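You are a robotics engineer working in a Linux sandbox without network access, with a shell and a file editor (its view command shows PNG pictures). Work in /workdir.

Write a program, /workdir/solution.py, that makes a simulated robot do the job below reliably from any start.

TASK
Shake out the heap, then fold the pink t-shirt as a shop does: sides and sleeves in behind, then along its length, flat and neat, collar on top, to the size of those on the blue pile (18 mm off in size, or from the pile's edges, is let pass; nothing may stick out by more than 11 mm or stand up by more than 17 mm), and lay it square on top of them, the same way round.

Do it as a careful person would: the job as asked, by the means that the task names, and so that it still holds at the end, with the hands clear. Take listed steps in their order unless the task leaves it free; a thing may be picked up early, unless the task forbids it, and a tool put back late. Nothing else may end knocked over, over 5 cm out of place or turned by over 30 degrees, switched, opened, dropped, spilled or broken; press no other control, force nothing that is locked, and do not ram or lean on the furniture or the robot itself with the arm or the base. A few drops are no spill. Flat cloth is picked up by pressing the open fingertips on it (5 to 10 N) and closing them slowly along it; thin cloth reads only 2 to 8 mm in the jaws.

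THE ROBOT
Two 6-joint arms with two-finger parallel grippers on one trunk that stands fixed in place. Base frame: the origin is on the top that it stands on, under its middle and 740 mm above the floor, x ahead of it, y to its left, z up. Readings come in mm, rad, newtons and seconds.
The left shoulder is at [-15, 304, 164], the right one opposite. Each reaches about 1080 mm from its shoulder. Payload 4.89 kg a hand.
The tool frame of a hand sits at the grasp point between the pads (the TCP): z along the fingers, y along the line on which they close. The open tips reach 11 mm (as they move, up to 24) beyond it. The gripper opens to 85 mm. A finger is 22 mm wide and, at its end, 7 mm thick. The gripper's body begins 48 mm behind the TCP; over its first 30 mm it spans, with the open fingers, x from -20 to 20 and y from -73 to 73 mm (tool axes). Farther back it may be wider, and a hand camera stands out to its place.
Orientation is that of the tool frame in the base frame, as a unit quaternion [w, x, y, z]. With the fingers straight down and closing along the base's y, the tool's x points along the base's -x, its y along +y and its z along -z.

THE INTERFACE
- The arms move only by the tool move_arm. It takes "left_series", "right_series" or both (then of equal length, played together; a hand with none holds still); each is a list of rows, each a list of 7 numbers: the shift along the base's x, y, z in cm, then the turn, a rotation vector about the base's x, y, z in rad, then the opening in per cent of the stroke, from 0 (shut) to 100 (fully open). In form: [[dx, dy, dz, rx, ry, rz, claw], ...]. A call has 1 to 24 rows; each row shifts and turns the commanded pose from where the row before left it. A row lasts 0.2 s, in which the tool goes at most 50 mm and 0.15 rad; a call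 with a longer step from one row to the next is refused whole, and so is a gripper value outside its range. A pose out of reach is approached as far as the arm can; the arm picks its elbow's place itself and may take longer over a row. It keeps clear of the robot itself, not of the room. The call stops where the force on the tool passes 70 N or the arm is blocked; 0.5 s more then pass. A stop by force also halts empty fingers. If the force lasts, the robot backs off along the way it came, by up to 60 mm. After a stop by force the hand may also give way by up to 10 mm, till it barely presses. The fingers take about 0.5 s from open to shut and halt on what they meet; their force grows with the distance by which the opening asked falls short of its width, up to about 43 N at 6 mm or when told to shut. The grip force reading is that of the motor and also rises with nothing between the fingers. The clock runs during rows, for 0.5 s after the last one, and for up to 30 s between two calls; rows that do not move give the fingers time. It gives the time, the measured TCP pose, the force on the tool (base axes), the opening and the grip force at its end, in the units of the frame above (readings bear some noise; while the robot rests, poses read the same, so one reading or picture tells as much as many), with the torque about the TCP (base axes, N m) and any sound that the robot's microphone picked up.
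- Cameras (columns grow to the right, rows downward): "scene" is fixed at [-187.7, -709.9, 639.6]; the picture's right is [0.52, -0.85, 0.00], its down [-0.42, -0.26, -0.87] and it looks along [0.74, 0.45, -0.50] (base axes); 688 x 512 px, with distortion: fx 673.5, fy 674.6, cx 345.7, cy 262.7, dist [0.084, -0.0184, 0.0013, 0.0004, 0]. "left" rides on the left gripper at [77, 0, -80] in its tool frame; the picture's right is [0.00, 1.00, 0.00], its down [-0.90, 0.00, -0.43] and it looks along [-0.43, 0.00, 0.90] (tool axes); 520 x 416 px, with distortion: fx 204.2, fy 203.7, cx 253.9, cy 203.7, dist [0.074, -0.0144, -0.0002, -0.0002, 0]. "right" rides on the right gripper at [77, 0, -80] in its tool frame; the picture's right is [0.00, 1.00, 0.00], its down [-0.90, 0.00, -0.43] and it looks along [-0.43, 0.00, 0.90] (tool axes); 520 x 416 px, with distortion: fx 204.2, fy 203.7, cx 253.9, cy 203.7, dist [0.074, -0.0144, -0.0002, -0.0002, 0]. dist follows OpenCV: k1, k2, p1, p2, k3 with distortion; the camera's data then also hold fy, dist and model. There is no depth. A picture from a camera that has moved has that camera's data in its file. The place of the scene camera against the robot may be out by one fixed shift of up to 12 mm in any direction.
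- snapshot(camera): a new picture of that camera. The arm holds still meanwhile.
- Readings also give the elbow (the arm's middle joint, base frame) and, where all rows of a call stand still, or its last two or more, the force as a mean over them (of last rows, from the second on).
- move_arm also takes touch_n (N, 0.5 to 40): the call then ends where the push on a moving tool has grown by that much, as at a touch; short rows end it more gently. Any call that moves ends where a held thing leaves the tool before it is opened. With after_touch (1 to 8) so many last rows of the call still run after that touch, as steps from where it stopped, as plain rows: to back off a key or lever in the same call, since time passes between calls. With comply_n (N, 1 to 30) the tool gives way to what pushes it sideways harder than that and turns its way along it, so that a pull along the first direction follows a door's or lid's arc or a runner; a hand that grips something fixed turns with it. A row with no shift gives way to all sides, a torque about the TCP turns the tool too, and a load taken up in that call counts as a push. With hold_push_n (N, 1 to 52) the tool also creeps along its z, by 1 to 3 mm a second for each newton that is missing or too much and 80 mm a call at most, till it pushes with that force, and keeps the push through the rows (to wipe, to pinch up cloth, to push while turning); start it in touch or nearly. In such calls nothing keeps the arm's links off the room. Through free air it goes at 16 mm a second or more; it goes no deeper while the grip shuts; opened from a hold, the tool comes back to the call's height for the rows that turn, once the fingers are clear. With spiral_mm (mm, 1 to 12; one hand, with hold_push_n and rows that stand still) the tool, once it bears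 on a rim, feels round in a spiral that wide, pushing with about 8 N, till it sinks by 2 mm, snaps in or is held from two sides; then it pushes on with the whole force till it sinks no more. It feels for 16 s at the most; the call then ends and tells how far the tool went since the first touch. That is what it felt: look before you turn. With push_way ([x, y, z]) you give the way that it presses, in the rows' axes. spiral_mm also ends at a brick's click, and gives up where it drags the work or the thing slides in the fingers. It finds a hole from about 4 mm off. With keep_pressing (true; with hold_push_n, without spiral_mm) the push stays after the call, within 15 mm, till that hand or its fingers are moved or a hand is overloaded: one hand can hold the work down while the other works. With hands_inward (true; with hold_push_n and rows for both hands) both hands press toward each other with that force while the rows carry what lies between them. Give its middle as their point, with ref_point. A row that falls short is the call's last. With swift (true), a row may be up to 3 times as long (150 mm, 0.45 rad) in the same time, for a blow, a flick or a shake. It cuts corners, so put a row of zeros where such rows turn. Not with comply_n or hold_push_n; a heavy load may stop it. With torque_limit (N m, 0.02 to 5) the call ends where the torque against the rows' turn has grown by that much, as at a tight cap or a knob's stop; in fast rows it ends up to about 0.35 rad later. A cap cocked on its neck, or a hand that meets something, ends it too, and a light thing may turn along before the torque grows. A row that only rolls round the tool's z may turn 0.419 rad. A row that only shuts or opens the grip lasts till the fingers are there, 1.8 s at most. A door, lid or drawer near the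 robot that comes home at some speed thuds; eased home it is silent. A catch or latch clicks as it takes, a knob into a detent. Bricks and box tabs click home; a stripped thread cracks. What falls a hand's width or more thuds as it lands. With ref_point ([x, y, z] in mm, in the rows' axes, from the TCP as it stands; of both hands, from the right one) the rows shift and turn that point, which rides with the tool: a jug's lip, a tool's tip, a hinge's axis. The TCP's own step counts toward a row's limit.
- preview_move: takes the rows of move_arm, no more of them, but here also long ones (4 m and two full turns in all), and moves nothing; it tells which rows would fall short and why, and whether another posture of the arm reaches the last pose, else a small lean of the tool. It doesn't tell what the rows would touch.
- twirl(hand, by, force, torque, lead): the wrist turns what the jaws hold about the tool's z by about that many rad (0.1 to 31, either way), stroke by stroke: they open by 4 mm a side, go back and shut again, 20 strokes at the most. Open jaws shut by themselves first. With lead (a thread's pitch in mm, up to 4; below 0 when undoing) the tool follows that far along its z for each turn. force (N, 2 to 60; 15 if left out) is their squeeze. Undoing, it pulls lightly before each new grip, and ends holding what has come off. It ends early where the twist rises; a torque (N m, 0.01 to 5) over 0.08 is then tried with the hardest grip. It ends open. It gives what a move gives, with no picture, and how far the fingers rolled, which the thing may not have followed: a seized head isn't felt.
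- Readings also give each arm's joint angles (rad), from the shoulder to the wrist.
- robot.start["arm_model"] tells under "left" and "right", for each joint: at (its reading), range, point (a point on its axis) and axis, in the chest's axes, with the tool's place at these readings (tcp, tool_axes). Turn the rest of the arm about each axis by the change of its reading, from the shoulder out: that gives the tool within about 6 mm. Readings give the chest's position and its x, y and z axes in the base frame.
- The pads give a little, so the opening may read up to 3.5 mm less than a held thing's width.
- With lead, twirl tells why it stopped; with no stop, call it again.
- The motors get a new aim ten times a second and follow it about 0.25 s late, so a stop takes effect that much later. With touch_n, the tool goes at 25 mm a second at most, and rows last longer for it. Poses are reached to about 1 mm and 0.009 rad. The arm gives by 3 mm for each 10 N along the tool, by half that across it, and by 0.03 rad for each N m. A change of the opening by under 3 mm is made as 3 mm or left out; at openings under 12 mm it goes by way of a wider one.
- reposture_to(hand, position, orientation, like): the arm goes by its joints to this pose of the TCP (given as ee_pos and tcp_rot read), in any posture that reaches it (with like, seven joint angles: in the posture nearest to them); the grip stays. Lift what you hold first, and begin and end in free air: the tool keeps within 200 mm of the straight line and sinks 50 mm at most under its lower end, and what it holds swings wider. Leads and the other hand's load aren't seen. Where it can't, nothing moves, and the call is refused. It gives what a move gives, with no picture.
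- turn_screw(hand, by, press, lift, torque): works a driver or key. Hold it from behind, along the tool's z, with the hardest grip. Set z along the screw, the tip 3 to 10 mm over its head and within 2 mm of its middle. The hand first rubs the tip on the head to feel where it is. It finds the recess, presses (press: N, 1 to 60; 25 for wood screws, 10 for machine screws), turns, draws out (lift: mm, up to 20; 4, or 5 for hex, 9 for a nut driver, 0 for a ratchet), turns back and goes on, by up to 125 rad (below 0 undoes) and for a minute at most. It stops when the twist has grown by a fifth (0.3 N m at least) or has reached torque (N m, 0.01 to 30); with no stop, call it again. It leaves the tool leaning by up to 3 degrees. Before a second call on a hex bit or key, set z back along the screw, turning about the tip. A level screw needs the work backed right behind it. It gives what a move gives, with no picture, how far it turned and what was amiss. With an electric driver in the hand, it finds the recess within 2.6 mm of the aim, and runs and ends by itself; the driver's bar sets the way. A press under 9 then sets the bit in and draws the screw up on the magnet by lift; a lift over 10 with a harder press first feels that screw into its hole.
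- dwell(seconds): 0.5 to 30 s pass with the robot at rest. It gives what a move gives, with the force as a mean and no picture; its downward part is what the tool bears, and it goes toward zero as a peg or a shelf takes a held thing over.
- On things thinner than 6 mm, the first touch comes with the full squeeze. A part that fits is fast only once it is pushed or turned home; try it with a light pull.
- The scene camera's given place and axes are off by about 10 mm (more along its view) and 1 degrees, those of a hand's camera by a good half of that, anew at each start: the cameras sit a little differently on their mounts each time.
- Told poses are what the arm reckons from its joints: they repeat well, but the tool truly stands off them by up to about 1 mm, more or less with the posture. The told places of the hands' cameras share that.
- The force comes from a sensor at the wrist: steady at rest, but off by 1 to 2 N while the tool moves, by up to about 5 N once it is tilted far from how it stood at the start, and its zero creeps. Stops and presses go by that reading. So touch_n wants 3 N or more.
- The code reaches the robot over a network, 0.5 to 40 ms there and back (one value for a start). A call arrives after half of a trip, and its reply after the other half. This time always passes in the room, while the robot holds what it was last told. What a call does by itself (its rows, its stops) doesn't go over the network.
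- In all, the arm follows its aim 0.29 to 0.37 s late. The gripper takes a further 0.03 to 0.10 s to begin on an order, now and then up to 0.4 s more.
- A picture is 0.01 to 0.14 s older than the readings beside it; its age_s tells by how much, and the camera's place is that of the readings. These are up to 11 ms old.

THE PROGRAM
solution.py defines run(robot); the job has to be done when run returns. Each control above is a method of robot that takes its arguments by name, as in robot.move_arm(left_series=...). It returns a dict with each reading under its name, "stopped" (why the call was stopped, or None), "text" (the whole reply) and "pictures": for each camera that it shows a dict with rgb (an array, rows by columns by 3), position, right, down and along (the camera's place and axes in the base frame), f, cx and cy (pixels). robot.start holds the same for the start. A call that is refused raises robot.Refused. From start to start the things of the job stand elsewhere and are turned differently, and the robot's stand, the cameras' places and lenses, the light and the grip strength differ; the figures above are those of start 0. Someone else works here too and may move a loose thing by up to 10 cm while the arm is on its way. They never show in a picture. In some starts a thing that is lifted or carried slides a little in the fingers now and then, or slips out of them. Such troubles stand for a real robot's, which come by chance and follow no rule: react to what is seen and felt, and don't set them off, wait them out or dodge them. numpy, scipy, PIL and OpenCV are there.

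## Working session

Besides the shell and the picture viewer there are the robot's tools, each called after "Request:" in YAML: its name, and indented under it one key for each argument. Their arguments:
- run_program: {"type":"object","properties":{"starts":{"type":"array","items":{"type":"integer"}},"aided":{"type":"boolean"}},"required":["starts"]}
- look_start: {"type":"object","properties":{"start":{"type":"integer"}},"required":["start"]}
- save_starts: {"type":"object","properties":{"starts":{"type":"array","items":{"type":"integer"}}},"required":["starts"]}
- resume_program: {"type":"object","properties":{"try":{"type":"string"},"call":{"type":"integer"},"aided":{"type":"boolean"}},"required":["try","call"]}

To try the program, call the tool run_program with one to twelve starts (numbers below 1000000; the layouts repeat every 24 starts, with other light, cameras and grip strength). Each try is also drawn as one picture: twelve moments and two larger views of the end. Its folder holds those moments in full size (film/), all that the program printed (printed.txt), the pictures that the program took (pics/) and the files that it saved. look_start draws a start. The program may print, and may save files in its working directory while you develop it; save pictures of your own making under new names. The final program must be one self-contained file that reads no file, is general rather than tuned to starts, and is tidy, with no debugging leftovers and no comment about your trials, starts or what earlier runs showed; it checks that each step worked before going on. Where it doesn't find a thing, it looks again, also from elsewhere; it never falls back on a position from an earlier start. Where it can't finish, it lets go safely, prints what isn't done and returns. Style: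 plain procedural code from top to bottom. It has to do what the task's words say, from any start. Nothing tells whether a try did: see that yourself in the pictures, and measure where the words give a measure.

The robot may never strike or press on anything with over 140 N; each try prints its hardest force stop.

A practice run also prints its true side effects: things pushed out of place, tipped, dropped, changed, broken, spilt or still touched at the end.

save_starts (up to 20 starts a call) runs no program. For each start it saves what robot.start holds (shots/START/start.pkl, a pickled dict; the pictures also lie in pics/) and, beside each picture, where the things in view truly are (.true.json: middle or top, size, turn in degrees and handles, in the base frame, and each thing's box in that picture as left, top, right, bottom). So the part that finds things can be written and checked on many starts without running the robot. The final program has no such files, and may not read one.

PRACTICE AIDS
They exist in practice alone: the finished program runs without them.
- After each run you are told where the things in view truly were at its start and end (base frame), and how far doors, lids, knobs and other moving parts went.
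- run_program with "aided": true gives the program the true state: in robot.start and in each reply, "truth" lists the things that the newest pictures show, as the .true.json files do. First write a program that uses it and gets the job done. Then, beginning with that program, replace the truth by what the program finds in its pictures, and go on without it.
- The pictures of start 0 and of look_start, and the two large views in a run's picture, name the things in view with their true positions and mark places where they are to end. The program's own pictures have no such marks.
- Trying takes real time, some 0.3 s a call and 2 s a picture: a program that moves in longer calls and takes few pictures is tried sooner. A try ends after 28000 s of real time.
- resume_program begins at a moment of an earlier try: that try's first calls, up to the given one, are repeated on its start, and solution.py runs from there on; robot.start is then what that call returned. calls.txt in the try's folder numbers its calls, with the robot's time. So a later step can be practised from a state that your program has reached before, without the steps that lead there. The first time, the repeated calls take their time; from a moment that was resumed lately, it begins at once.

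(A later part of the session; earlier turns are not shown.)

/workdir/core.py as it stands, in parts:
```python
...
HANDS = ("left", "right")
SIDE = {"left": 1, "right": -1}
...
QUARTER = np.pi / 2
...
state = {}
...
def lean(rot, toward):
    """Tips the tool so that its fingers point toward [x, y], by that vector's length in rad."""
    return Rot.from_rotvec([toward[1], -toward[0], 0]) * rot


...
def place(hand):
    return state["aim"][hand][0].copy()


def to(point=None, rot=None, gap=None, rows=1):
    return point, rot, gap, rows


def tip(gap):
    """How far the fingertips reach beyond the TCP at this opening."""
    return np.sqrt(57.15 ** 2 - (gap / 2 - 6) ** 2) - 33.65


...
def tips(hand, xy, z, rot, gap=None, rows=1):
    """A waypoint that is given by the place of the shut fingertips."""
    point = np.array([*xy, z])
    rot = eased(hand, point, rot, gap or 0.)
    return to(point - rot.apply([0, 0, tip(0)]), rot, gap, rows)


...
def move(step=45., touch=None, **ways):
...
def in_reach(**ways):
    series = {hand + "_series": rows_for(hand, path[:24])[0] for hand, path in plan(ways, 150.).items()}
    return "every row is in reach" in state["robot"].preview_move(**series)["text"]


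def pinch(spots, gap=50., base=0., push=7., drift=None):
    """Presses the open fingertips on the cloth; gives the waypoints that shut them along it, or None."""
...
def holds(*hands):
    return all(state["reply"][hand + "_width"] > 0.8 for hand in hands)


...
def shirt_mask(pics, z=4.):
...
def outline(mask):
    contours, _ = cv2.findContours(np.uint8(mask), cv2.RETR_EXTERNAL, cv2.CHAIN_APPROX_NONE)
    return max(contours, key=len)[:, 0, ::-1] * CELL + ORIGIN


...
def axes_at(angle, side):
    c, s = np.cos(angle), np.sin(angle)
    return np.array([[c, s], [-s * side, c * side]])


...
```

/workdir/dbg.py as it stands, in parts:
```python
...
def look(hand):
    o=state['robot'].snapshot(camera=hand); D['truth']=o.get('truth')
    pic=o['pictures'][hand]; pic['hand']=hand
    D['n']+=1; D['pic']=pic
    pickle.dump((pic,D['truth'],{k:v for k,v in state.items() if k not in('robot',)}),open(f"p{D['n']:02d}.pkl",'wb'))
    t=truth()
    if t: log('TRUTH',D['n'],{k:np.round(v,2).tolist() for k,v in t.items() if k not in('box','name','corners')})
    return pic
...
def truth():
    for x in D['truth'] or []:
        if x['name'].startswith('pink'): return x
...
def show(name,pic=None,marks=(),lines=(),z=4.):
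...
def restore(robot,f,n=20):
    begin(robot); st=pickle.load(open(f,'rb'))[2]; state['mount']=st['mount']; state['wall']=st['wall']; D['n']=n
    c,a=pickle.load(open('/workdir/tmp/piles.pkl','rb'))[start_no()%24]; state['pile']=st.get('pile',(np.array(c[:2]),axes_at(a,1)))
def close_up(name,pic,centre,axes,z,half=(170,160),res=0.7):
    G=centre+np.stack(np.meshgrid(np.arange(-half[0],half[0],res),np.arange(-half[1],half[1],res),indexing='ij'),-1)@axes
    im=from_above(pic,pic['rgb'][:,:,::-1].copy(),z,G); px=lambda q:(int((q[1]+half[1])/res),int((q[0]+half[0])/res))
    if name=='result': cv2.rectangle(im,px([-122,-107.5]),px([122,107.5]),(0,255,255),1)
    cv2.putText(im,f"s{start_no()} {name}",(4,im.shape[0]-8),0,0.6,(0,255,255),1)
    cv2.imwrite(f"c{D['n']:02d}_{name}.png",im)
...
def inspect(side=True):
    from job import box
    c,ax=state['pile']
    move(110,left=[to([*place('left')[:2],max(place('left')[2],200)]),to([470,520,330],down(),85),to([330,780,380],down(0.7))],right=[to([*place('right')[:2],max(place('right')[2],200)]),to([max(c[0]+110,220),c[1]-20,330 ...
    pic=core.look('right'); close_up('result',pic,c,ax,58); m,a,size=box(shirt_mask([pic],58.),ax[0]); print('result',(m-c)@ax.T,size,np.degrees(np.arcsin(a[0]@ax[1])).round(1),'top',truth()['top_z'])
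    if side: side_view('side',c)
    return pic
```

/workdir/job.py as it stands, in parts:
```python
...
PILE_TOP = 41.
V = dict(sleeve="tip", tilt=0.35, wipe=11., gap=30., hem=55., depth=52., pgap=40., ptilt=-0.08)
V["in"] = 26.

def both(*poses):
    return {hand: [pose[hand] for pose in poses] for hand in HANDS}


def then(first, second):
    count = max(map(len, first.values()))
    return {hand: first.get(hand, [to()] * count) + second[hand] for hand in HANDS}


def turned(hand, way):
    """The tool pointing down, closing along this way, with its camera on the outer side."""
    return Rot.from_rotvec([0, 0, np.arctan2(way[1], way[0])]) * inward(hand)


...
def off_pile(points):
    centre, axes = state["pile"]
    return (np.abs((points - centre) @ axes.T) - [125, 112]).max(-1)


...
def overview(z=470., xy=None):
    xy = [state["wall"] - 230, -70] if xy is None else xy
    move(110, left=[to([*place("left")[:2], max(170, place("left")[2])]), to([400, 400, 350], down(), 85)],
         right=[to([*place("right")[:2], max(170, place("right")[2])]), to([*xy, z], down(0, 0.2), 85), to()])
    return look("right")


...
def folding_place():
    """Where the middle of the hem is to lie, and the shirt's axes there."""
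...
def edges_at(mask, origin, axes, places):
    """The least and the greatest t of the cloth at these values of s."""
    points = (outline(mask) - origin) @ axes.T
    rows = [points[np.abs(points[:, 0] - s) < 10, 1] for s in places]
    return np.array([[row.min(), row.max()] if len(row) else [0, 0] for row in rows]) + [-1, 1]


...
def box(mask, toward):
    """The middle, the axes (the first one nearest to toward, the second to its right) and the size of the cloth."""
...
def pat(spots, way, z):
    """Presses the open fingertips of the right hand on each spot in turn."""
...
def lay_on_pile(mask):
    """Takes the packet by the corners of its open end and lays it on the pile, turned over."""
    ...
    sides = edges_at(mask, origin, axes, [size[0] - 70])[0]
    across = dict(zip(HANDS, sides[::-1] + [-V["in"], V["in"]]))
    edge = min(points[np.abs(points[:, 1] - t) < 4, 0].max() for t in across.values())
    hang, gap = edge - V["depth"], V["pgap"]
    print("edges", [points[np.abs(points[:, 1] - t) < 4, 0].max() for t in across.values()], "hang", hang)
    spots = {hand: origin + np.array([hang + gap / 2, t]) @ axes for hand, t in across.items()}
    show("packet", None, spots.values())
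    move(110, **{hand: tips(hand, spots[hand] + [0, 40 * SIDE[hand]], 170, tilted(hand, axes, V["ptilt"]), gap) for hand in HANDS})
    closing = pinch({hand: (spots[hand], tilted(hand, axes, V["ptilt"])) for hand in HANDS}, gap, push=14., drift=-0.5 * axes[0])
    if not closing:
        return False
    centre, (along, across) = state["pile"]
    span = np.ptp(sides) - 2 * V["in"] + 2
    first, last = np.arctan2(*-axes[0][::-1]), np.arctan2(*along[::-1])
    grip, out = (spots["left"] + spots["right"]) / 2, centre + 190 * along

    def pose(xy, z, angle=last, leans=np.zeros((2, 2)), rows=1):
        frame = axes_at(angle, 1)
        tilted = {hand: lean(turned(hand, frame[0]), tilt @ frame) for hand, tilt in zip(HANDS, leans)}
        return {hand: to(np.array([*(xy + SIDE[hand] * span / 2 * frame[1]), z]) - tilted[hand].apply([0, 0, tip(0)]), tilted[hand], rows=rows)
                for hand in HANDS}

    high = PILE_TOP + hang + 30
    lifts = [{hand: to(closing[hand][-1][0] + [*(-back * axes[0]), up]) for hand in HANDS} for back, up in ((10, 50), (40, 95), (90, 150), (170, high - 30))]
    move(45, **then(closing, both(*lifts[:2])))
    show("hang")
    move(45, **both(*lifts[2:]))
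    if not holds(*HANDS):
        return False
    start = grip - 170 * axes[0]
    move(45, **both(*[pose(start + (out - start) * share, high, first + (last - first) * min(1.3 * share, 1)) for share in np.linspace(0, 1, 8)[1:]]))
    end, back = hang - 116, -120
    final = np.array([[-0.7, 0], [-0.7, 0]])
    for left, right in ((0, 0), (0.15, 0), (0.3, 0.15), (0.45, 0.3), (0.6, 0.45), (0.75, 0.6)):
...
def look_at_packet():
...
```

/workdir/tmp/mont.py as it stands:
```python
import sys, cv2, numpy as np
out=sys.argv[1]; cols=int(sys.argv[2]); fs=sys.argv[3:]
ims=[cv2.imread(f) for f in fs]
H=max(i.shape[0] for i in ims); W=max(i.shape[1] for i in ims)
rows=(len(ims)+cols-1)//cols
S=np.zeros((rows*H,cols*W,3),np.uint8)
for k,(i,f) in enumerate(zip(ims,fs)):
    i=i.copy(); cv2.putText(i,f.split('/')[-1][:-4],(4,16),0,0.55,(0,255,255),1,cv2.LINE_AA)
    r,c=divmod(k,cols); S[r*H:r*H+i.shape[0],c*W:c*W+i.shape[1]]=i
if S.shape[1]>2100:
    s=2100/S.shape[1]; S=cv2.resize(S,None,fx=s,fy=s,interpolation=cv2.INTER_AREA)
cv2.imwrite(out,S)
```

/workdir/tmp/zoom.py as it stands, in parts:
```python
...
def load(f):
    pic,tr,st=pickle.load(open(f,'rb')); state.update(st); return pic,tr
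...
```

View /workdir/tmp/m.png

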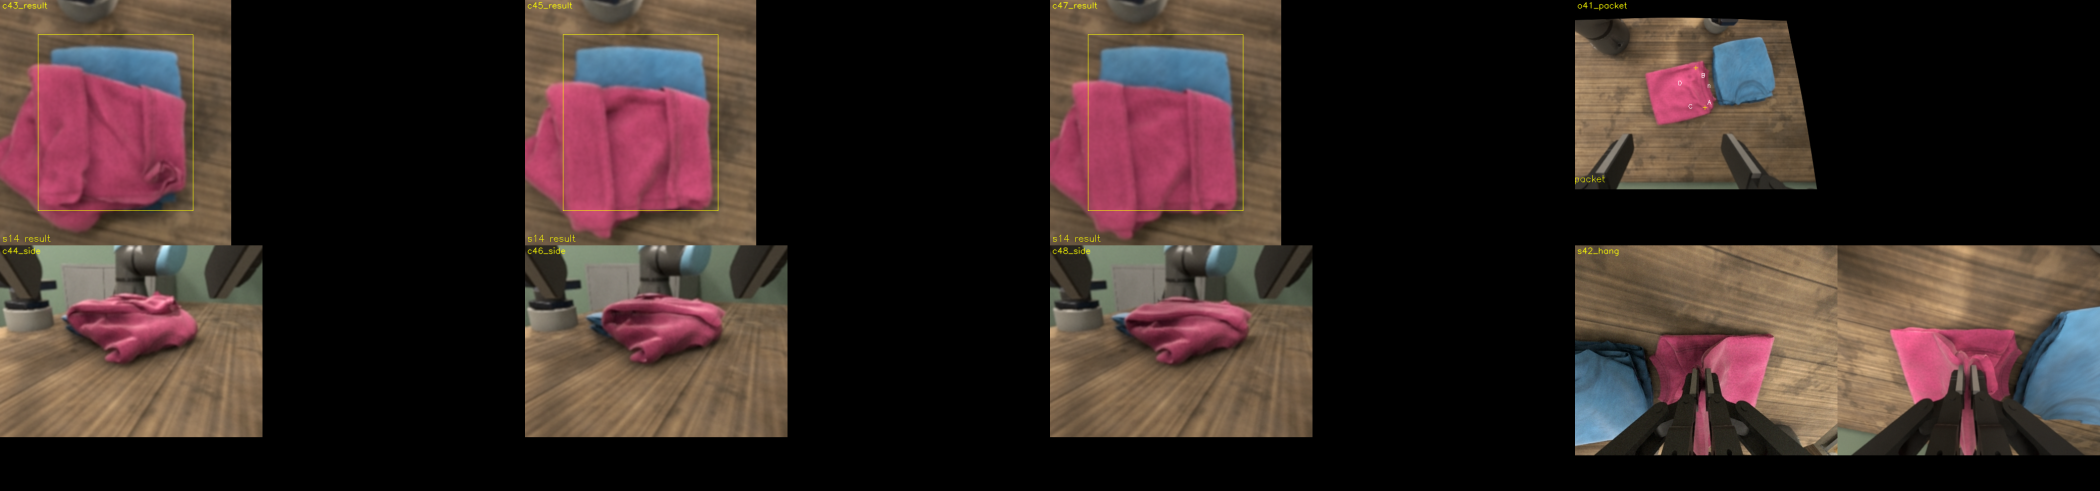

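```bash
cd /workdir; cp job.py tmp/job_v3.py; cat >> job.py <<'E'


def press_sides(mask):
    middle, axes, size = box(mask, folding_place()[1][0])
    origin, places = middle - size[0] / 2 * axes[0], np.linspace(40, size[0] - 62, 5)
    edges = edges_at(mask, origin, axes, places) + [12, -12]
    spots = [*zip(places, edges[:, 0]), (350, 0), *zip(places[::-1], edges[::-1, 1])]
    return pat(origin + np.array(spots) @ axes, axes[0], 0.)


def fold_onto_pile(mask):
    """Lifts the strip by its shoulders, lays its lower half on the pile and the upper half back over it."""
    middle, axes, size = box(mask, folding_place()[1][0])
    origin = middle - size[0] / 2 * axes[0]
    points = (outline(mask) - origin) @ axes.T
    sides = edges_at(mask, origin, axes, [size[0] - 60])[0]
    across = dict(zip(HANDS, sides[::-1] + [-V["in"], V["in"]]))
    ends = {hand: np.sort(points[np.abs(points[:, 1] - t) < 3, 0])[[0, -1]] for hand, t in across.items()}
    print("ends", ends, "sides", sides)
    gap = 32
    spots = {hand: origin + np.array([ends[hand][1] - 7 - gap / 2, t]) @ axes for hand, t in across.items()}
    hang = np.mean([np.ptp(end) for end in ends.values()]) - 7 - gap + 4
    show("packet", None, spots.values())
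    move(110, **{hand: tips(hand, spots[hand] + [0, 40 * SIDE[hand]], 170, tilted(hand, axes, -0.08), gap) for hand in HANDS})
    closing = pinch({hand: (spots[hand], tilted(hand, axes, -0.08)) for hand in HANDS}, gap, push=9., drift=-0.6 * axes[0])
    if not closing:
        return False
    centre, (along, across) = state["pile"]
    span = np.ptp(sides) - 2 * V["in"] + 3
    first, last = np.arctan2(*-axes[0][::-1]), np.arctan2(*along[::-1])
    grip, out = (spots["left"] + spots["right"]) / 2, centre + 170 * along

    def pose(xy, z, angle=last, leans=np.zeros((2, 2)), rows=1):
        frame = axes_at(angle, 1)
        tilted = {hand: lean(turned(hand, frame[0]), tilt @ frame) for hand, tilt in zip(HANDS, leans)}
        return {hand: to(np.array([*(xy + SIDE[hand] * span / 2 * frame[1]), z]) - tilted[hand].apply([0, 0, tip(0)]), tilted[hand], rows=rows)
                for hand in HANDS}

    high = PILE_TOP + hang + 25
    lifts = [{hand: to(closing[hand][-1][0] + [*(-back * axes[0]), up]) for hand in HANDS} for back, up in ((10, 50), (60, 180), (150, 340))]
    move(45, **then(closing, both(*lifts)))
    show("hang")
    if not holds(*HANDS):
        return False
    start = grip - 170 * axes[0]
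    move(45, **both(*[pose(start + (out - start) * share, high, first + (last - first) * min(1.3 * share, 1)) for share in np.linspace(0, 1, 8)]))
    show("hang")
    end, top = hang - 352, PILE_TOP + hang
    final = np.array([[-0.7, 0], [-0.7, 0]])
    for left, right in ((0, 0), (0.15, 0), (0.3, 0.15), (0.45, 0.3), (0.6, 0.45), (0.75, 0.6)):
        leans = np.array([[-0.6, left], [-0.7, right]])
        back = both(pose(centre + 140 * along, top + 12, rows=4), pose(centre + 105 * along, top - 12, rows=2),
                    pose(centre + 55 * along, top - 52, last, leans / 4), pose(centre - 125 * along, top - 226, last, leans))
        forth = both(pose(centre - 85 * along, top - 246, last, leans),
                     pose(centre + (end - 40) * along, PILE_TOP + 60, last, (leans + final) / 2),
                     pose(centre + end * along, PILE_TOP + 18, last, final, 3))
        if in_reach(**then(back, forth)):
            break
    print("lay leans", left, right, "hang", hang)
    move(35, **back)
    show("hang")
    move(35, **forth)
    done = holds(*HANDS)
    move(45, **{hand: [to(gap=26, rows=3), to(place(hand) + [*(55 * along), 3], rows=4), to(place(hand) + [*(70 * along), 90])]
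                for hand in HANDS})
    return done
E
sed -i 's/V\["in"\] = 26./V["in"] = 22./' job.py
cat > solution.py <<'E'
import sys
sys.path.insert(0,'/workdir')
from dbg import *
from job import *
import job
def run(robot):
    restore(robot,'/workdir/runs/027_start14/p16.pkl',30)
    pic=look('right'); mask=shirt_mask([pic],8.); m,ax,size=box(mask,folding_place()[1][0])
    press_sides(mask)
    pic=overview(400.,m); mask=shirt_mask([pic],6.); print('top',truth()['top_z']); close_up('strip',pic,m,ax[::-1],8,(140,270))
    print(fold_onto_pile(mask)); inspect()
    c,ax=state['pile']
    pat([c+np.array([s,t])@ax for s in (-105,-40,30,90) for t in (-72,0,72)],ax[1],PILE_TOP)
    inspect()
E
```

```text
(no output)
```

Request:
resume_program:
  try: "027_start14"
  call: 61
  aided: true

```text
start 14: the program ran to its end; ended at 191 s after 24 calls; force stops 0; side effects: none; picture: runs/031_start14/film.png
truly, at the start (base frame, mm): pink t-shirt middle [416.0, -316.0, 35.0], its own corners (two of the hem, then the upper outer ends) [[335.0, -315.0, 2.0], [410.0, -294.0, 1.0], [436.0, -414.0, 1.0], [352.0, -246.0, 3.0]], the middle of its top edge [510.0, -365.0, 2.0], 17% lying open; folded blue t-shirt middle [212.0, 79.0, 31.0], turned -80.0 degrees; folded blue t-shirt middle [223.0, 92.0, 10.0], turned -82.0 degrees
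truly, at the end (base frame, mm): pink t-shirt middle [248.0, -238.0, 20.0], its own corners (two of the hem, then the upper outer ends) [[376.0, -371.0, 11.0], [307.0, -415.0, 7.0], [254.0, -172.0, 6.0], [211.0, -162.0, 1.0]], the middle of its top edge [149.0, -153.0, 10.0], 33% lying open; folded blue t-shirt middle [210.0, 82.0, 31.0], turned -79.0 degrees; folded blue t-shirt middle [223.0, 93.0, 10.0], turned -82.0 degrees
145.0 ['right hand out of reach, approached as far as the arm can: row 13 (row 13: joint 6 at its end (1 is at the shoulder); short by 8.0 mm and 0.07 rad)']
top 29.0
ends {'left': array([  2.5, 478.9]), 'right': array([  1. , 482.7])} sides [-107.6  106.2]
156.0 ['stopped in row 10 (left hand): the held thing left the tool; the commanded pose is now the measured one']
False
result [ -11.5 -285.3] [190.  335.1] 17.5 top 67.0
result [ -12.1 -285.4] [190.2 335.2] 17.5 top 67.0
```

```bash
cd /workdir/runs/031_start14; python3 ../../tmp/mont.py ../../tmp/m.png 3 c*result.png c*strip.png s*hang.png c*side.png ; grep -v TRUTH log.txt | cut -c1-200 | head -20; tail -n +61 calls.txt | tr '\n' ';'
```

```text
[5s t=145.0] L[399 400 349] F[-0.1 -0.5  0. ] w85.2 g0.1 R[ 288 -414  199] F[ 0.2 -1.4  0.8] w36.0 g0.0 ['right hand out of reach, approached as far as the arm can: row 13 (row 13: joint 6 at its end 
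[7s t=147.7] L[400 400 350] F[0.1 0.2 0. ] w85.2 g0.1 R[ 315 -250  400] F[ 0.4 -0.6 -0.1] w85.2 g0.0 
[10s t=150.5] L[346  12 193] F[0.3 0.3 0. ] w32.0 g0.1 R[ 181 -104  194] F[ 0.7 -1.6 -0.4] w32.0 g0.0 
[12s t=151.8] L[347 -28  51] F[0.4 0.1 0.1] w32.0 g0.1 R[182 -64  51] F[ 1.1 -0.3 -1. ] w32.0 g0.0 
[20s t=152.9] L[347 -28  26] F[-0.1  0.3  3.6] w32.0 g0.1 R[181 -64  27] F[ 0.2 -1.7  3.9] w32.0 g0.1 
[56s t=156.0] L[354 -59 107] F[ 0.3 -0.2  0. ] w0.0 g23.3 R[190 -96 107] F[ 1.9 -0.9 -0.5] w4.4 g28.9 ['stopped in row 10 (left hand): the held thing left the tool; the commanded pose is now the measu
[78s t=158.3] L[ 385 -182  364] F[ 0.3 -0.1 -0.2] w0.0 g23.3 R[ 219 -220  364] F[ 0.8 -0.7 -0.9] w4.4 g28.9 
[101s t=162.1] L[330 780 381] F[ 0.4 -0.3 -0.1] w85.2 g0.1 R[322  58 330] F[ 0.9 -1.1 -0.1] w85.2 g0.1 
[105s t=164.8] L[330 780 381] F[ 0.3 -0.4  0. ] w85.2 g0.1 R[ 382 -253  130] F[-0.3 -1.1  1.2] w85.2 g0.0 
[112s t=170.3] L[330 780 381] F[ 0.3 -0.4  0. ] w85.2 g0.0 R[ 96 130  64] F[-0.9 -1.4  3.9] w36.4 g0.2 
[117s t=175.8] L[331 780 381] F[ 0.2 -0.3  0.2] w85.2 g0.1 R[255  12  88] F[ 0.1 -0.9  0.5] w36.4 g0.0 
[124s t=181.3] L[330 780 381] F[ 0.6 -0.3  0.4] w85.2 g0.0 R[301  93 111] F[-0.1 -0.8 -0.3] w36.4 g0.0 
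[126s t=184.0] L[330 780 381] F[ 0.5 -0.5  0.2] w85.2 g0.0 R[288 164 110] F[ 0.6 -0.9  0.1] w36.4 g0.0 
[129s t=188.1] L[330 781 380] F[ 0.5 -0.6  0. ] w85.2 g0.0 R[322  57 329] F[ 1.2 -0.7  0.2] w85.2 g0.1 
[133s t=190.9] L[330 780 380] F[ 0.7 -0.5  0.1] w85.2 g0.1 R[ 382 -253  130] F[-0.8 -1.8  0.3] w85.2 g0.0 
61 140.6 s snapshot;62 141.6 s dwell;63 141.6 s snapshot;64 145.0 s move_arm;65 147.7 s move_arm;66 147.7 s snapshot;67 150.5 s move_arm;68 151.8 s move_arm;69 152.9 s move_arm;70 156.0 s move_arm;71 158.3 s move_arm;72 158.3 s snapshot;73 158.3 s snapshot;74 162.1 s move_arm;75 162.1 s snapshot;76 164.8 s move_arm;77 164.8 s snapshot;78 170.3 s move_arm;79 175.8 s move_arm;80 181.3 s move_arm;81 184.0 s move_arm;82 188.1 s move_arm;83 188.1 s snapshot;84 190.9 s move_arm;85 190.9 s snapshot;
```

View /workdir/tmp/m.png

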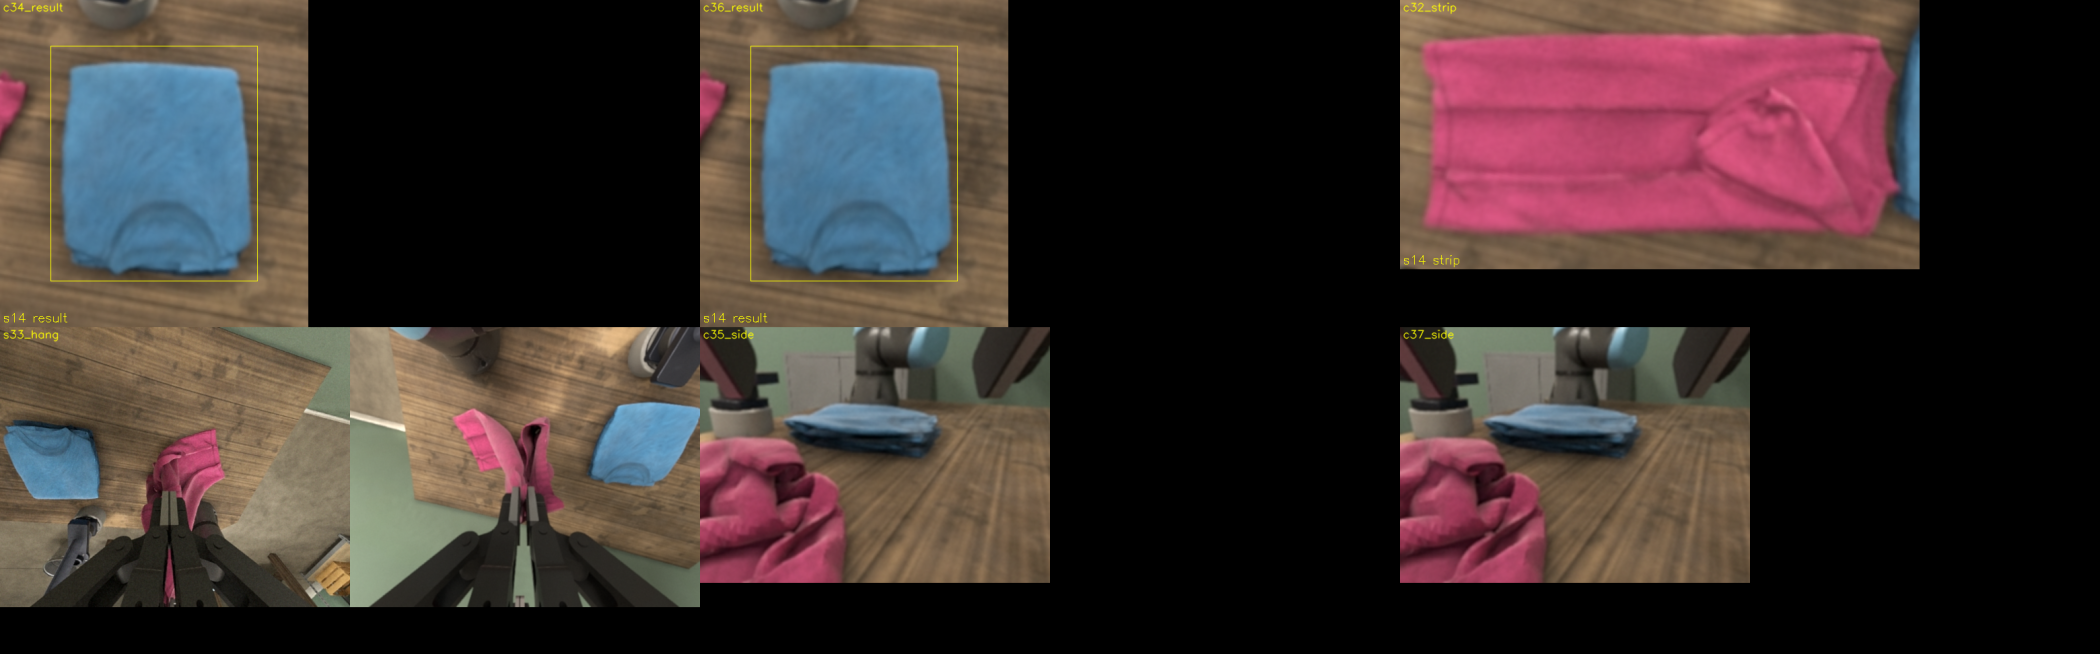

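```bash
cd /workdir; python3 - <<'E'
s=open('job.py').read()
s=s.replace("return pat(origin + np.array(spots) @ axes, axes[0], 0.)","return pat(origin + np.array(spots) @ axes, -axes[0], 0.)")
s=s.replace("    gap = 32\n","    gap = 40\n")
s=s.replace('''    move(45, **then(closing, both(*lifts)))
    show("hang")
''','''    move(45, **closing)
    move(45, **both(lifts[0]))
    if not holds(*HANDS):
        return False
    move(45, **both(*lifts[1:]))
    show("hang")
''')
s=s.replace("[ends[hand][1] - 7 - gap / 2, t]","[ends[hand][1] - 5 - gap / 2, t]").replace("- 7 - gap + 4","- 5 - gap + 8")
open('job.py','w').write(s)
s=open('solution.py').read()
s=s.replace("print(fold_onto_pile(mask)); inspect()","if not fold_onto_pile(mask): return\n    inspect()")
open('solution.py','w').write(s)
E
```

```text
(no output)
```

Request:
resume_program:
  try: "027_start14"
  call: 61
  aided: true

```text
start 14: the program ran to its end; ended at 220 s after 36 calls; force stops 0; side effects: none; picture: runs/032_start14/film.png
truly, at the start (base frame, mm): pink t-shirt middle [416.0, -316.0, 35.0], its own corners (two of the hem, then the upper outer ends) [[335.0, -315.0, 2.0], [410.0, -294.0, 1.0], [436.0, -414.0, 1.0], [352.0, -246.0, 3.0]], the middle of its top edge [510.0, -365.0, 2.0], 17% lying open; folded blue t-shirt middle [212.0, 79.0, 31.0], turned -80.0 degrees; folded blue t-shirt middle [223.0, 92.0, 10.0], turned -82.0 degrees
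truly, at the end (base frame, mm): pink t-shirt middle [252.0, 82.0, 49.0], its own corners (two of the hem, then the upper outer ends) [[338.0, 194.0, 2.0], [378.0, 1.0, 7.0], [220.0, 90.0, 46.0], [230.0, 165.0, 58.0]], the middle of its top edge [350.0, 87.0, 38.0], 28% lying open; folded blue t-shirt middle [210.0, 82.0, 31.0], turned -79.0 degrees; folded blue t-shirt middle [223.0, 93.0, 10.0], turned -82.0 degrees
top 27.0
ends {'left': array([  2. , 472.5]), 'right': array([  1.2, 479.5])} sides [-109.1  106.3]
177.5 ['left hand out of reach, approached as far as the arm can: row 4 (row 4: joint 3 at its end (1 is at the shoulder); short by 28.0 mm and 0.017 rad)']
lay leans 0 0 hang 437.3906855043791
result [44.4  0.6] [224.5 235.1] -12.2 top 86.0
result [44.5 -1.7] [226. 234.] -10.3 top 77.0
```

```bash
cd /workdir/runs/032_start14; python3 ../../tmp/mont.py ../../tmp/m.png 3 c*result.png c*strip.png s*hang.png c*side.png ; grep -v TRUTH log.txt | cut -c1-200 | head -20; tail -n +61 calls.txt | tr '\n' ';'
```

```text
[21s t=147.2] L[400 400 349] F[ 0.1 -0.4  0.2] w85.2 g0.1 R[ 216 -234   71] F[ 0.6 -1.3  0. ] w36.0 g0.1 
[47s t=152.7] L[399 400 349] F[ 0.  -0.6 -0.1] w85.2 g0.1 R[371 -94  70] F[ 0.9 -0.6 -0.3] w36.0 g0.0 
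[74s t=157.9] L[399 400 349] F[ 0.4 -0.2  0. ] w85.2 g0.0 R[ 451 -432   70] F[ 0.4 -0.5 -0.2] w36.0 g0.0 
[77s t=159.6] L[400 400 350] F[ 0.5 -0.1  0.2] w85.2 g0.0 R[ 314 -250  400] F[ 0.3 -0.1 -0.2] w85.2 g0.0 
[83s t=162.6] L[348   8 193] F[-0.3 -0.2  0. ] w40.8 g0.0 R[ 180 -107  193] F[ 1.  -0.4  0.2] w40.0 g0.0 
[85s t=163.8] L[349 -32  50] F[ 0.8 -0.1  0.1] w40.8 g0.1 R[180 -67  50] F[ 0.6 -0.2  0.3] w40.0 g0.0 
[91s t=164.9] L[349 -32  26] F[0.5 0.2 3.2] w40.8 g0.1 R[180 -66  26] F[-0.3 -0.8  4.7] w40.0 g0.2 
[169s t=171.6] L[352 -44  28] F[ 0.7  1.  10.4] w4.0 g9.9 R[184 -77  27] F[-1.   0.1 12.7] w6.8 g13.8 
[187s t=173.4] L[354 -53  73] F[ 0.2  0.  -0.2] w3.6 g8.3 R[185 -88  73] F[ 0.3 -1.  -0.5] w5.2 g29.2 
[213s t=175.9] L[ 387 -190  363] F[-0.7 -0.4 -0.9] w3.6 g7.6 R[ 218 -224  363] F[ 0.5 -0.7 -0.2] w5.2 g28.6 
[234s t=177.5] L[ 389 -194  499] F[-0.2 -0.5 -0.2] w3.6 g7.6 R[ 221 -236  526] F[ 0.6  0.  -0.6] w5.2 g28.9 ['left hand out of reach, approached as far as the arm can: row 4 (row 4: joint 3 at its end
[302s t=183.2] L[ 86 143 271] F[ 1.2 -0.7  1.1] w3.2 g7.1 R[119 -29 271] F[ 0.6 -0.8  0. ] w4.8 g28.4 
[337s t=186.1] L[294 181  76] F[ 0.8 -0.9  2.3] w3.2 g7.4 R[326  10  77] F[-0.4 -1.5  0.8] w4.8 g28.1 
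[359s t=188.8] L[363 194 168] F[ 0.9 -0.5  2.3] w26.4 g0.0 R[395  22 167] F[ 0.4 -1.6 -1.1] w25.6 g0.2 
[364s t=191.7] L[329 779 381] F[ 0.5 -0.5 -0.2] w84.8 g0.1 R[321  58 331] F[ 0.6 -0.5 -0.5] w84.8 g0.1 
[367s t=194.4] L[330 780 381] F[ 0.4 -0.5 -0.1] w84.8 g0.1 R[ 381 -253  131] F[ 0.1 -1.4  1.6] w84.8 g0.0 
[377s t=200.0] L[330 780 381] F[ 0.5 -0.2  0. ] w84.8 g0.1 R[ 95 129  64] F[-0.2  0.   1. ] w36.0 g0.1 
[419s t=205.5] L[330 779 381] F[ 0.2 -0.3  0.4] w84.8 g0.0 R[254  11  88] F[-0.5  0.2  0. ] w36.0 g0.0 
[467s t=211.0] L[330 780 381] F[ 0.  -0.2 -0.3] w84.8 g0.2 R[300  93 112] F[ 0.3 -0.6  0.2] w36.0 g0.1 
[486s t=213.7] L[330 780 381] F[ 0.2  0.  -0.1] w84.8 g0.0 R[286 163 111] F[ 0.1 -0.7 -1. ] w36.0 g0.2 
61 140.6 s snapshot;62 141.6 s dwell;63 141.6 s snapshot;64 147.2 s move_arm;65 152.7 s move_arm;66 157.9 s move_arm;67 159.6 s move_arm;68 159.6 s snapshot;69 162.6 s move_arm;70 163.8 s move_arm;71 164.9 s move_arm;72 171.6 s move_arm;73 173.4 s move_arm;74 175.9 s move_arm;75 175.9 s snapshot;76 175.9 s snapshot;77 177.5 s move_arm;78 177.5 s snapshot;79 177.6 s snapshot;80 177.6 s preview_move;81 183.2 s move_arm;82 183.2 s snapshot;83 183.2 s snapshot;84 186.1 s move_arm;85 188.8 s move_arm;86 191.7 s move_arm;87 191.7 s snapshot;88 194.4 s move_arm;89 194.4 s snapshot;90 200.0 s move_arm;91 205.5 s move_arm;92 211.0 s move_arm;93 213.7 s move_arm;94 217.5 s move_arm;95 217.5 s snapshot;96 220.3 s move_arm;97 220.3 s snapshot;
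```

View /workdir/tmp/m.png

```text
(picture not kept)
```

```bash
cd /workdir; python3 - <<'E'
s=open('job.py').read()
s=s.replace("for back, up in ((10, 50), (60, 180), (150, 340))]","for back, up in ((10, 50), (50, 180), (50, 340))]")
a=s.index("def fold_onto_pile")
t=s[a:].replace("start = grip - 170 * axes[0]","start = grip - 50 * axes[0]")
s=s[:a]+t
open('job.py','w').write(s)
E
cat > solution.py <<'E'
import sys
sys.path.insert(0,'/workdir')
from dbg import *
from job import *
import job
def run(robot):
    restore(robot,'/workdir/runs/032_start14/p32.pkl',32)
    pic=look('right'); mask=shirt_mask([pic],6.)
    if not fold_onto_pile(mask): return
    inspect()
    c,ax=state['pile']
    pat([c+np.array([s,t])@ax for s in (-105,-40,30,90) for t in (-72,0,72)],ax[1],PILE_TOP)
    inspect()
E
```

```text
(no output)
```

Request:
resume_program:
  try: "032_start14"
  call: 68
  aided: true

```text
start 14: the program ran to its end; ended at 222 s after 31 calls; force stops 0; side effects: none; picture: runs/033_start14/film.png
truly, at the start (base frame, mm): pink t-shirt middle [416.0, -316.0, 35.0], its own corners (two of the hem, then the upper outer ends) [[335.0, -315.0, 2.0], [410.0, -294.0, 1.0], [436.0, -414.0, 1.0], [352.0, -246.0, 3.0]], the middle of its top edge [510.0, -365.0, 2.0], 17% lying open; folded blue t-shirt middle [212.0, 79.0, 31.0], turned -80.0 degrees; folded blue t-shirt middle [223.0, 92.0, 10.0], turned -82.0 degrees
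truly, at the end (base frame, mm): pink t-shirt middle [223.0, 82.0, 50.0], its own corners (two of the hem, then the upper outer ends) [[309.0, 216.0, 1.0], [372.0, 17.0, 11.0], [217.0, 51.0, 55.0], [171.0, 154.0, 52.0]], the middle of its top edge [327.0, 94.0, 47.0], 32% lying open; folded blue t-shirt middle [210.0, 82.0, 31.0], turned -79.0 degrees; folded blue t-shirt middle [223.0, 93.0, 10.0], turned -82.0 degrees
ends {'left': array([  2. , 474.9]), 'right': array([  1.4, 479.6])} sides [-109.3  106.2]
lay leans 0 0 hang 438.6037963847607
result [20.3  5.7] [239.4 255.1] -1.3 top 90.0
result [21.7  8.4] [246.6 245.1] -3.2 top 83.0
```

```bash
cd /workdir/runs/033_start14; python3 ../../tmp/mont.py ../../tmp/m.png 4 c*result.png c*side.png s*hang.png ; grep -v TRUTH log.txt | cut -c1-200 | head -12; tail -n +68 calls.txt | tr '\n' ';'
```

```text
[82s t=163.4] L[348  10 194] F[ 0.5 -0.1  0.1] w40.8 g0.1 R[ 180 -106  193] F[ 0.1 -0.5  0.4] w40.0 g0.1 
[84s t=164.7] L[348 -30  50] F[ 0.4 -0.1  0.3] w40.8 g0.1 R[180 -66  50] F[ 0.6 -0.5 -0.3] w40.0 g0.0 
[89s t=165.8] L[349 -30  26] F[0.2 0.3 2.4] w40.8 g0.4 R[180 -66  26] F[ 1.  -1.1  5.3] w40.0 g0.3 
[169s t=172.6] L[352 -42  28] F[-1.1  0.5 12.3] w4.0 g8.8 R[184 -77  27] F[-0.3  0.2 11.3] w6.4 g15.2 
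[180s t=173.6] L[354 -52  73] F[-0.1 -0.3 -0.3] w2.4 g4.6 R[185 -88  73] F[ 0.7 -0.4 -0.7] w6.0 g13.0 
[200s t=175.9] L[363 -90 363] F[-0.2 -0.4 -0.8] w2.4 g4.5 R[ 195 -127  364] F[ 0.3 -0.9 -0.4] w6.0 g12.8 
[244s t=180.9] L[364 194 528] F[ 0.2 -0.8 -0.3] w2.4 g3.3 R[394  22 527] F[-0.1 -1.2 -1. ] w4.8 g28.8 
[295s t=184.8] L[ 86 144 273] F[ 1.2 -0.7  1.9] w2.0 g4.2 R[119 -27 271] F[ 1.  -1.2 -0.9] w4.4 g29.1 
[326s t=187.7] L[296 181  78] F[ 0.4 -0.8  2. ] w2.0 g3.4 R[327  10  77] F[-0.3 -1.1  1.7] w4.4 g28.9 
[346s t=190.4] L[364 194 168] F[ 1.  -0.5  1.8] w26.0 g0.0 R[396  23 166] F[ 1.3 -1.8 -0.4] w25.6 g0.1 
[350s t=193.3] L[329 780 382] F[ 0.5 -0.1  0.5] w85.2 g0.1 R[321  58 330] F[ 0.9 -0.9  0.1] w85.2 g0.1 
[354s t=196.1] L[329 780 381] F[ 0.4 -0.2  0.5] w85.2 g0.1 R[ 382 -252  130] F[ 0.1 -1.2  1.1] w85.2 g0.0 
68 159.6 s snapshot;69 160.7 s dwell;70 160.7 s snapshot;71 163.4 s move_arm;72 164.7 s move_arm;73 165.8 s move_arm;74 172.6 s move_arm;75 173.6 s move_arm;76 175.9 s move_arm;77 175.9 s snapshot;78 175.9 s snapshot;79 180.9 s move_arm;80 180.9 s snapshot;81 180.9 s snapshot;82 180.9 s preview_move;83 184.8 s move_arm;84 184.8 s snapshot;85 184.8 s snapshot;86 187.7 s move_arm;87 190.4 s move_arm;88 193.3 s move_arm;89 193.3 s snapshot;90 196.1 s move_arm;91 196.1 s snapshot;92 201.6 s move_arm;93 207.1 s move_arm;94 212.6 s move_arm;95 215.3 s move_arm;96 219.3 s move_arm;97 219.3 s snapshot;98 222.0 s move_arm;99 222.0 s snapshot;
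```

View /workdir/tmp/m.png

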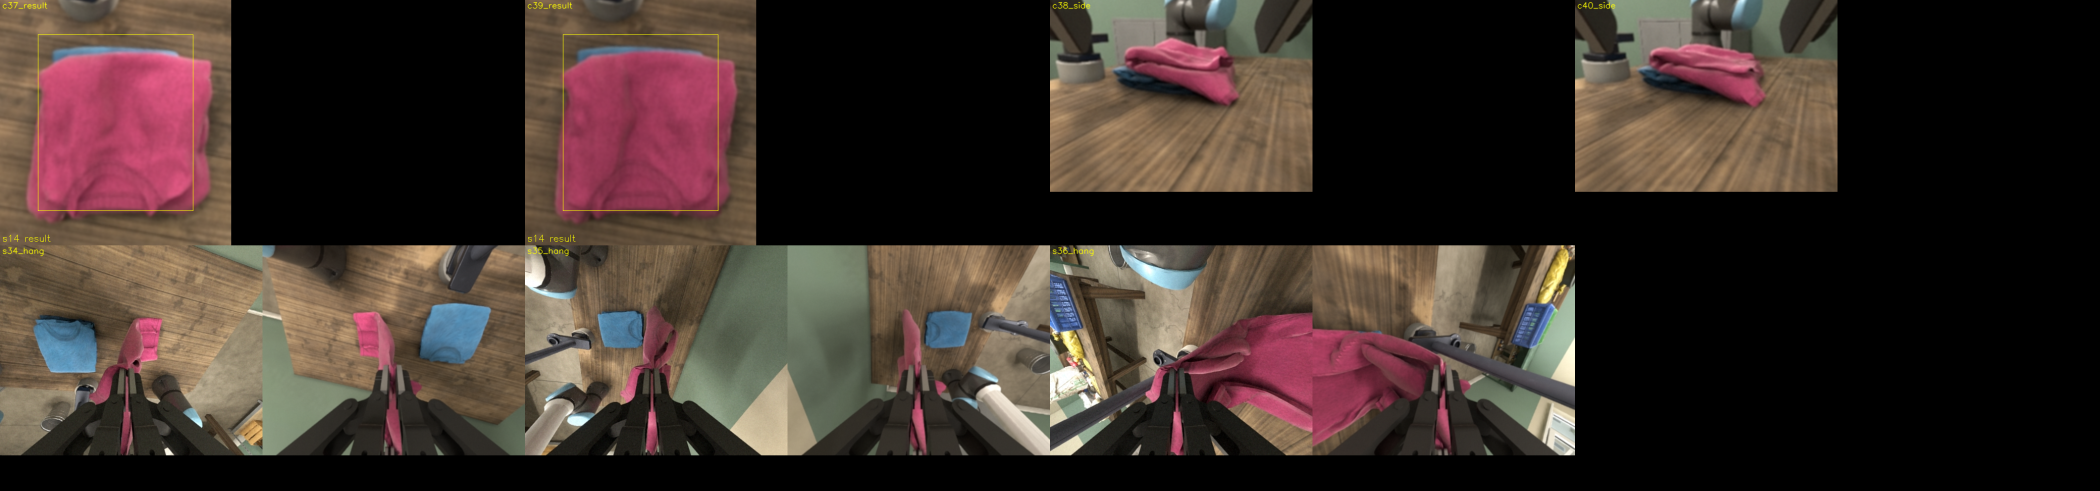

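```bash
cd /workdir; cp job.py tmp/job_v4_routeB.py; cp tmp/job_v3.py job.py; python3 - <<'E'
import pickle,numpy as np
from job import *
P=pickle.load(open('tmp/piles.pkl','rb'))
for k in range(24):
    c,a=P[k]; E=543 if k in(9,16,22,23) else 593 if k in(3,5,17,21) else 643
    state['wall']=E; state['pile']=(np.array(c[:2]),axes_at(a,1))
    out=[]
    for yaw in (0.25,0.35):
      for room in (490,510):
        axes=axes_at(QUARTER+yaw,-1); o=np.array([0.62*E-15+(yaw-0.25)*200,-340.])
        while off_pile(o+np.array([[room-25,-103],[room,-85],[room,0],[room,85]])@axes).min()<0: o[1]-=5
        out.append(o[1])
    print(k,E,np.round(c[:2]),round(a,2),out)
E
```

```text
0 643 [201. 184.] 0.23 [np.float64(-395.0), np.float64(-415.0), np.float64(-395.0), np.float64(-415.0)]
1 643 [205. 218.] -0.26 [np.float64(-390.0), np.float64(-410.0), np.float64(-370.0), np.float64(-390.0)]
2 643 [196. 188.] -0.35 [np.float64(-435.0), np.float64(-450.0), np.float64(-410.0), np.float64(-425.0)]
3 593 [122. 183.] -0.03 [np.float64(-410.0), np.float64(-430.0), np.float64(-395.0), np.float64(-415.0)]
4 643 [213. 202.] 0.23 [np.float64(-380.0), np.float64(-400.0), np.float64(-380.0), np.float64(-400.0)]
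5 593 [150. 204.] 0.05 [np.float64(-380.0), np.float64(-400.0), np.float64(-370.0), np.float64(-410.0)]
6 643 [219. 204.] 0.51 [np.float64(-400.0), np.float64(-425.0), np.float64(-380.0), np.float64(-400.0)]
7 643 [201. 205.] -0.19 [np.float64(-400.0), np.float64(-415.0), np.float64(-380.0), np.float64(-405.0)]
8 643 [166. 174.] 0.0 [np.float64(-415.0), np.float64(-435.0), np.float64(-400.0), np.float64(-420.0)]
9 543 [ 98. 199.] 0.23 [np.float64(-370.0), np.float64(-390.0), np.float64(-360.0), np.float64(-380.0)]
10 643 [167. 199.] 0.19 [np.float64(-375.0), np.float64(-395.0), np.float64(-365.0), np.float64(-400.0)]
11 643 [185. 197.] -0.35 [np.float64(-430.0), np.float64(-445.0), np.float64(-405.0), np.float64(-420.0)]
12 643 [197. 170.] 0.21 [np.float64(-410.0), np.float64(-430.0), np.float64(-410.0), np.float64(-430.0)]
13 643 [178. 196.] 0.23 [np.float64(-375.0), np.float64(-395.0), np.float64(-380.0), np.float64(-400.0)]
14 643 [212.  79.] 0.17 [np.float64(-510.0), np.float64(-530.0), np.float64(-510.0), np.float64(-530.0)]
15 643 [205. 191.] 0.24 [np.float64(-390.0), np.float64(-410.0), np.float64(-390.0), np.float64(-410.0)]
16 543 [ 73. 204.] 0.16 [np.float64(-365.0), np.float64(-385.0), np.float64(-355.0), np.float64(-375.0)]
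17 593 [159. 204.] 0.37 [np.float64(-375.0), np.float64(-395.0), np.float64(-365.0), np.float64(-385.0)]
18 643 [216. 155.] 0.31 [np.float64(-430.0), np.float64(-450.0), np.float64(-420.0), np.float64(-445.0)]
19 643 [189. 190.] -0.12 [np.float64(-410.0), np.float64(-430.0), np.float64(-390.0), np.float64(-410.0)]
20 643 [184. 205.] 0.17 [np.float64(-370.0), np.float64(-390.0), np.float64(-375.0), np.float64(-395.0)]
21 593 [150. 191.] -0.1 [np.float64(-405.0), np.float64(-425.0), np.float64(-390.0), np.float64(-410.0)]
22 543 [ 96. 204.] 0.05 [np.float64(-380.0), np.float64(-400.0), np.float64(-365.0), np.float64(-385.0)]
23 543 [116. 202.] -0.09 [np.float64(-395.0), np.float64(-415.0), np.float64(-380.0), np.float64(-395.0)]
```

```bash
cd /workdir; python3 - <<'E'
s=open('job.py').read()
s=s.replace("depth=52., pgap=40., ptilt=-0.08","depth=40., pgap=46., ptilt=-0.38").replace('V["in"] = 26.','V["in"] = 25.')
s=s.replace("gap, push=14., drift=-0.5 * axes[0])","gap, base=-1.5, push=6., drift=-1. * axes[0])")
s=s.replace('''    move(45, **then(closing, both(*lifts[:2])))
''','''    move(45, **closing)
    move(45, **both(*lifts[:2]))
''')
open('job.py','w').write(s)
E
grep -n "depth=40\|base=-1.5" job.py | cut -c1-100
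cat > solution.py <<'E'
import sys
sys.path.insert(0,'/workdir')
from dbg import *
from job import *
import job
def run(robot):
    restore(robot,'/workdir/runs/028_start14/p40.pkl',40)
    pic=look('right'); mask=shirt_mask([pic],12.); m,ax,size=box(mask,folding_place()[1][0])
    spot=m-(size[0]/2-10)*ax[0]
    w=pinch({'right':(spot,tilted('right',ax,0.25))},40,base=-1.,drift=ax[0])
    p=w['right'][-1][0]
    move(45,right=w['right']+[to(p+[*(-10*ax[0]),4]),to(p+[*(-70*ax[0]),4],rows=5),to(gap=24,rows=3),to(p+[*(-85*ax[0]),70])])
    m=m-55*ax[0]
    pat([m+np.array([-size[0]/2+12,t])@ax for t in (-30,30)],ax[1],0.)
    pic=look_at_packet(); mask=shirt_mask([pic],12.); close_up('packet',pic,m,ax,12)
    print(lay_on_pile(mask)); inspect()
E
```

```text
5:V = dict(sleeve="tip", tilt=0.35, wipe=11., gap=30., hem=55., depth=40., pgap=46., ptilt=-0.38)
332:    closing = pinch({hand: (spots[hand], tilted(hand, axes, V["ptilt"])) for hand in HANDS}, gap
```

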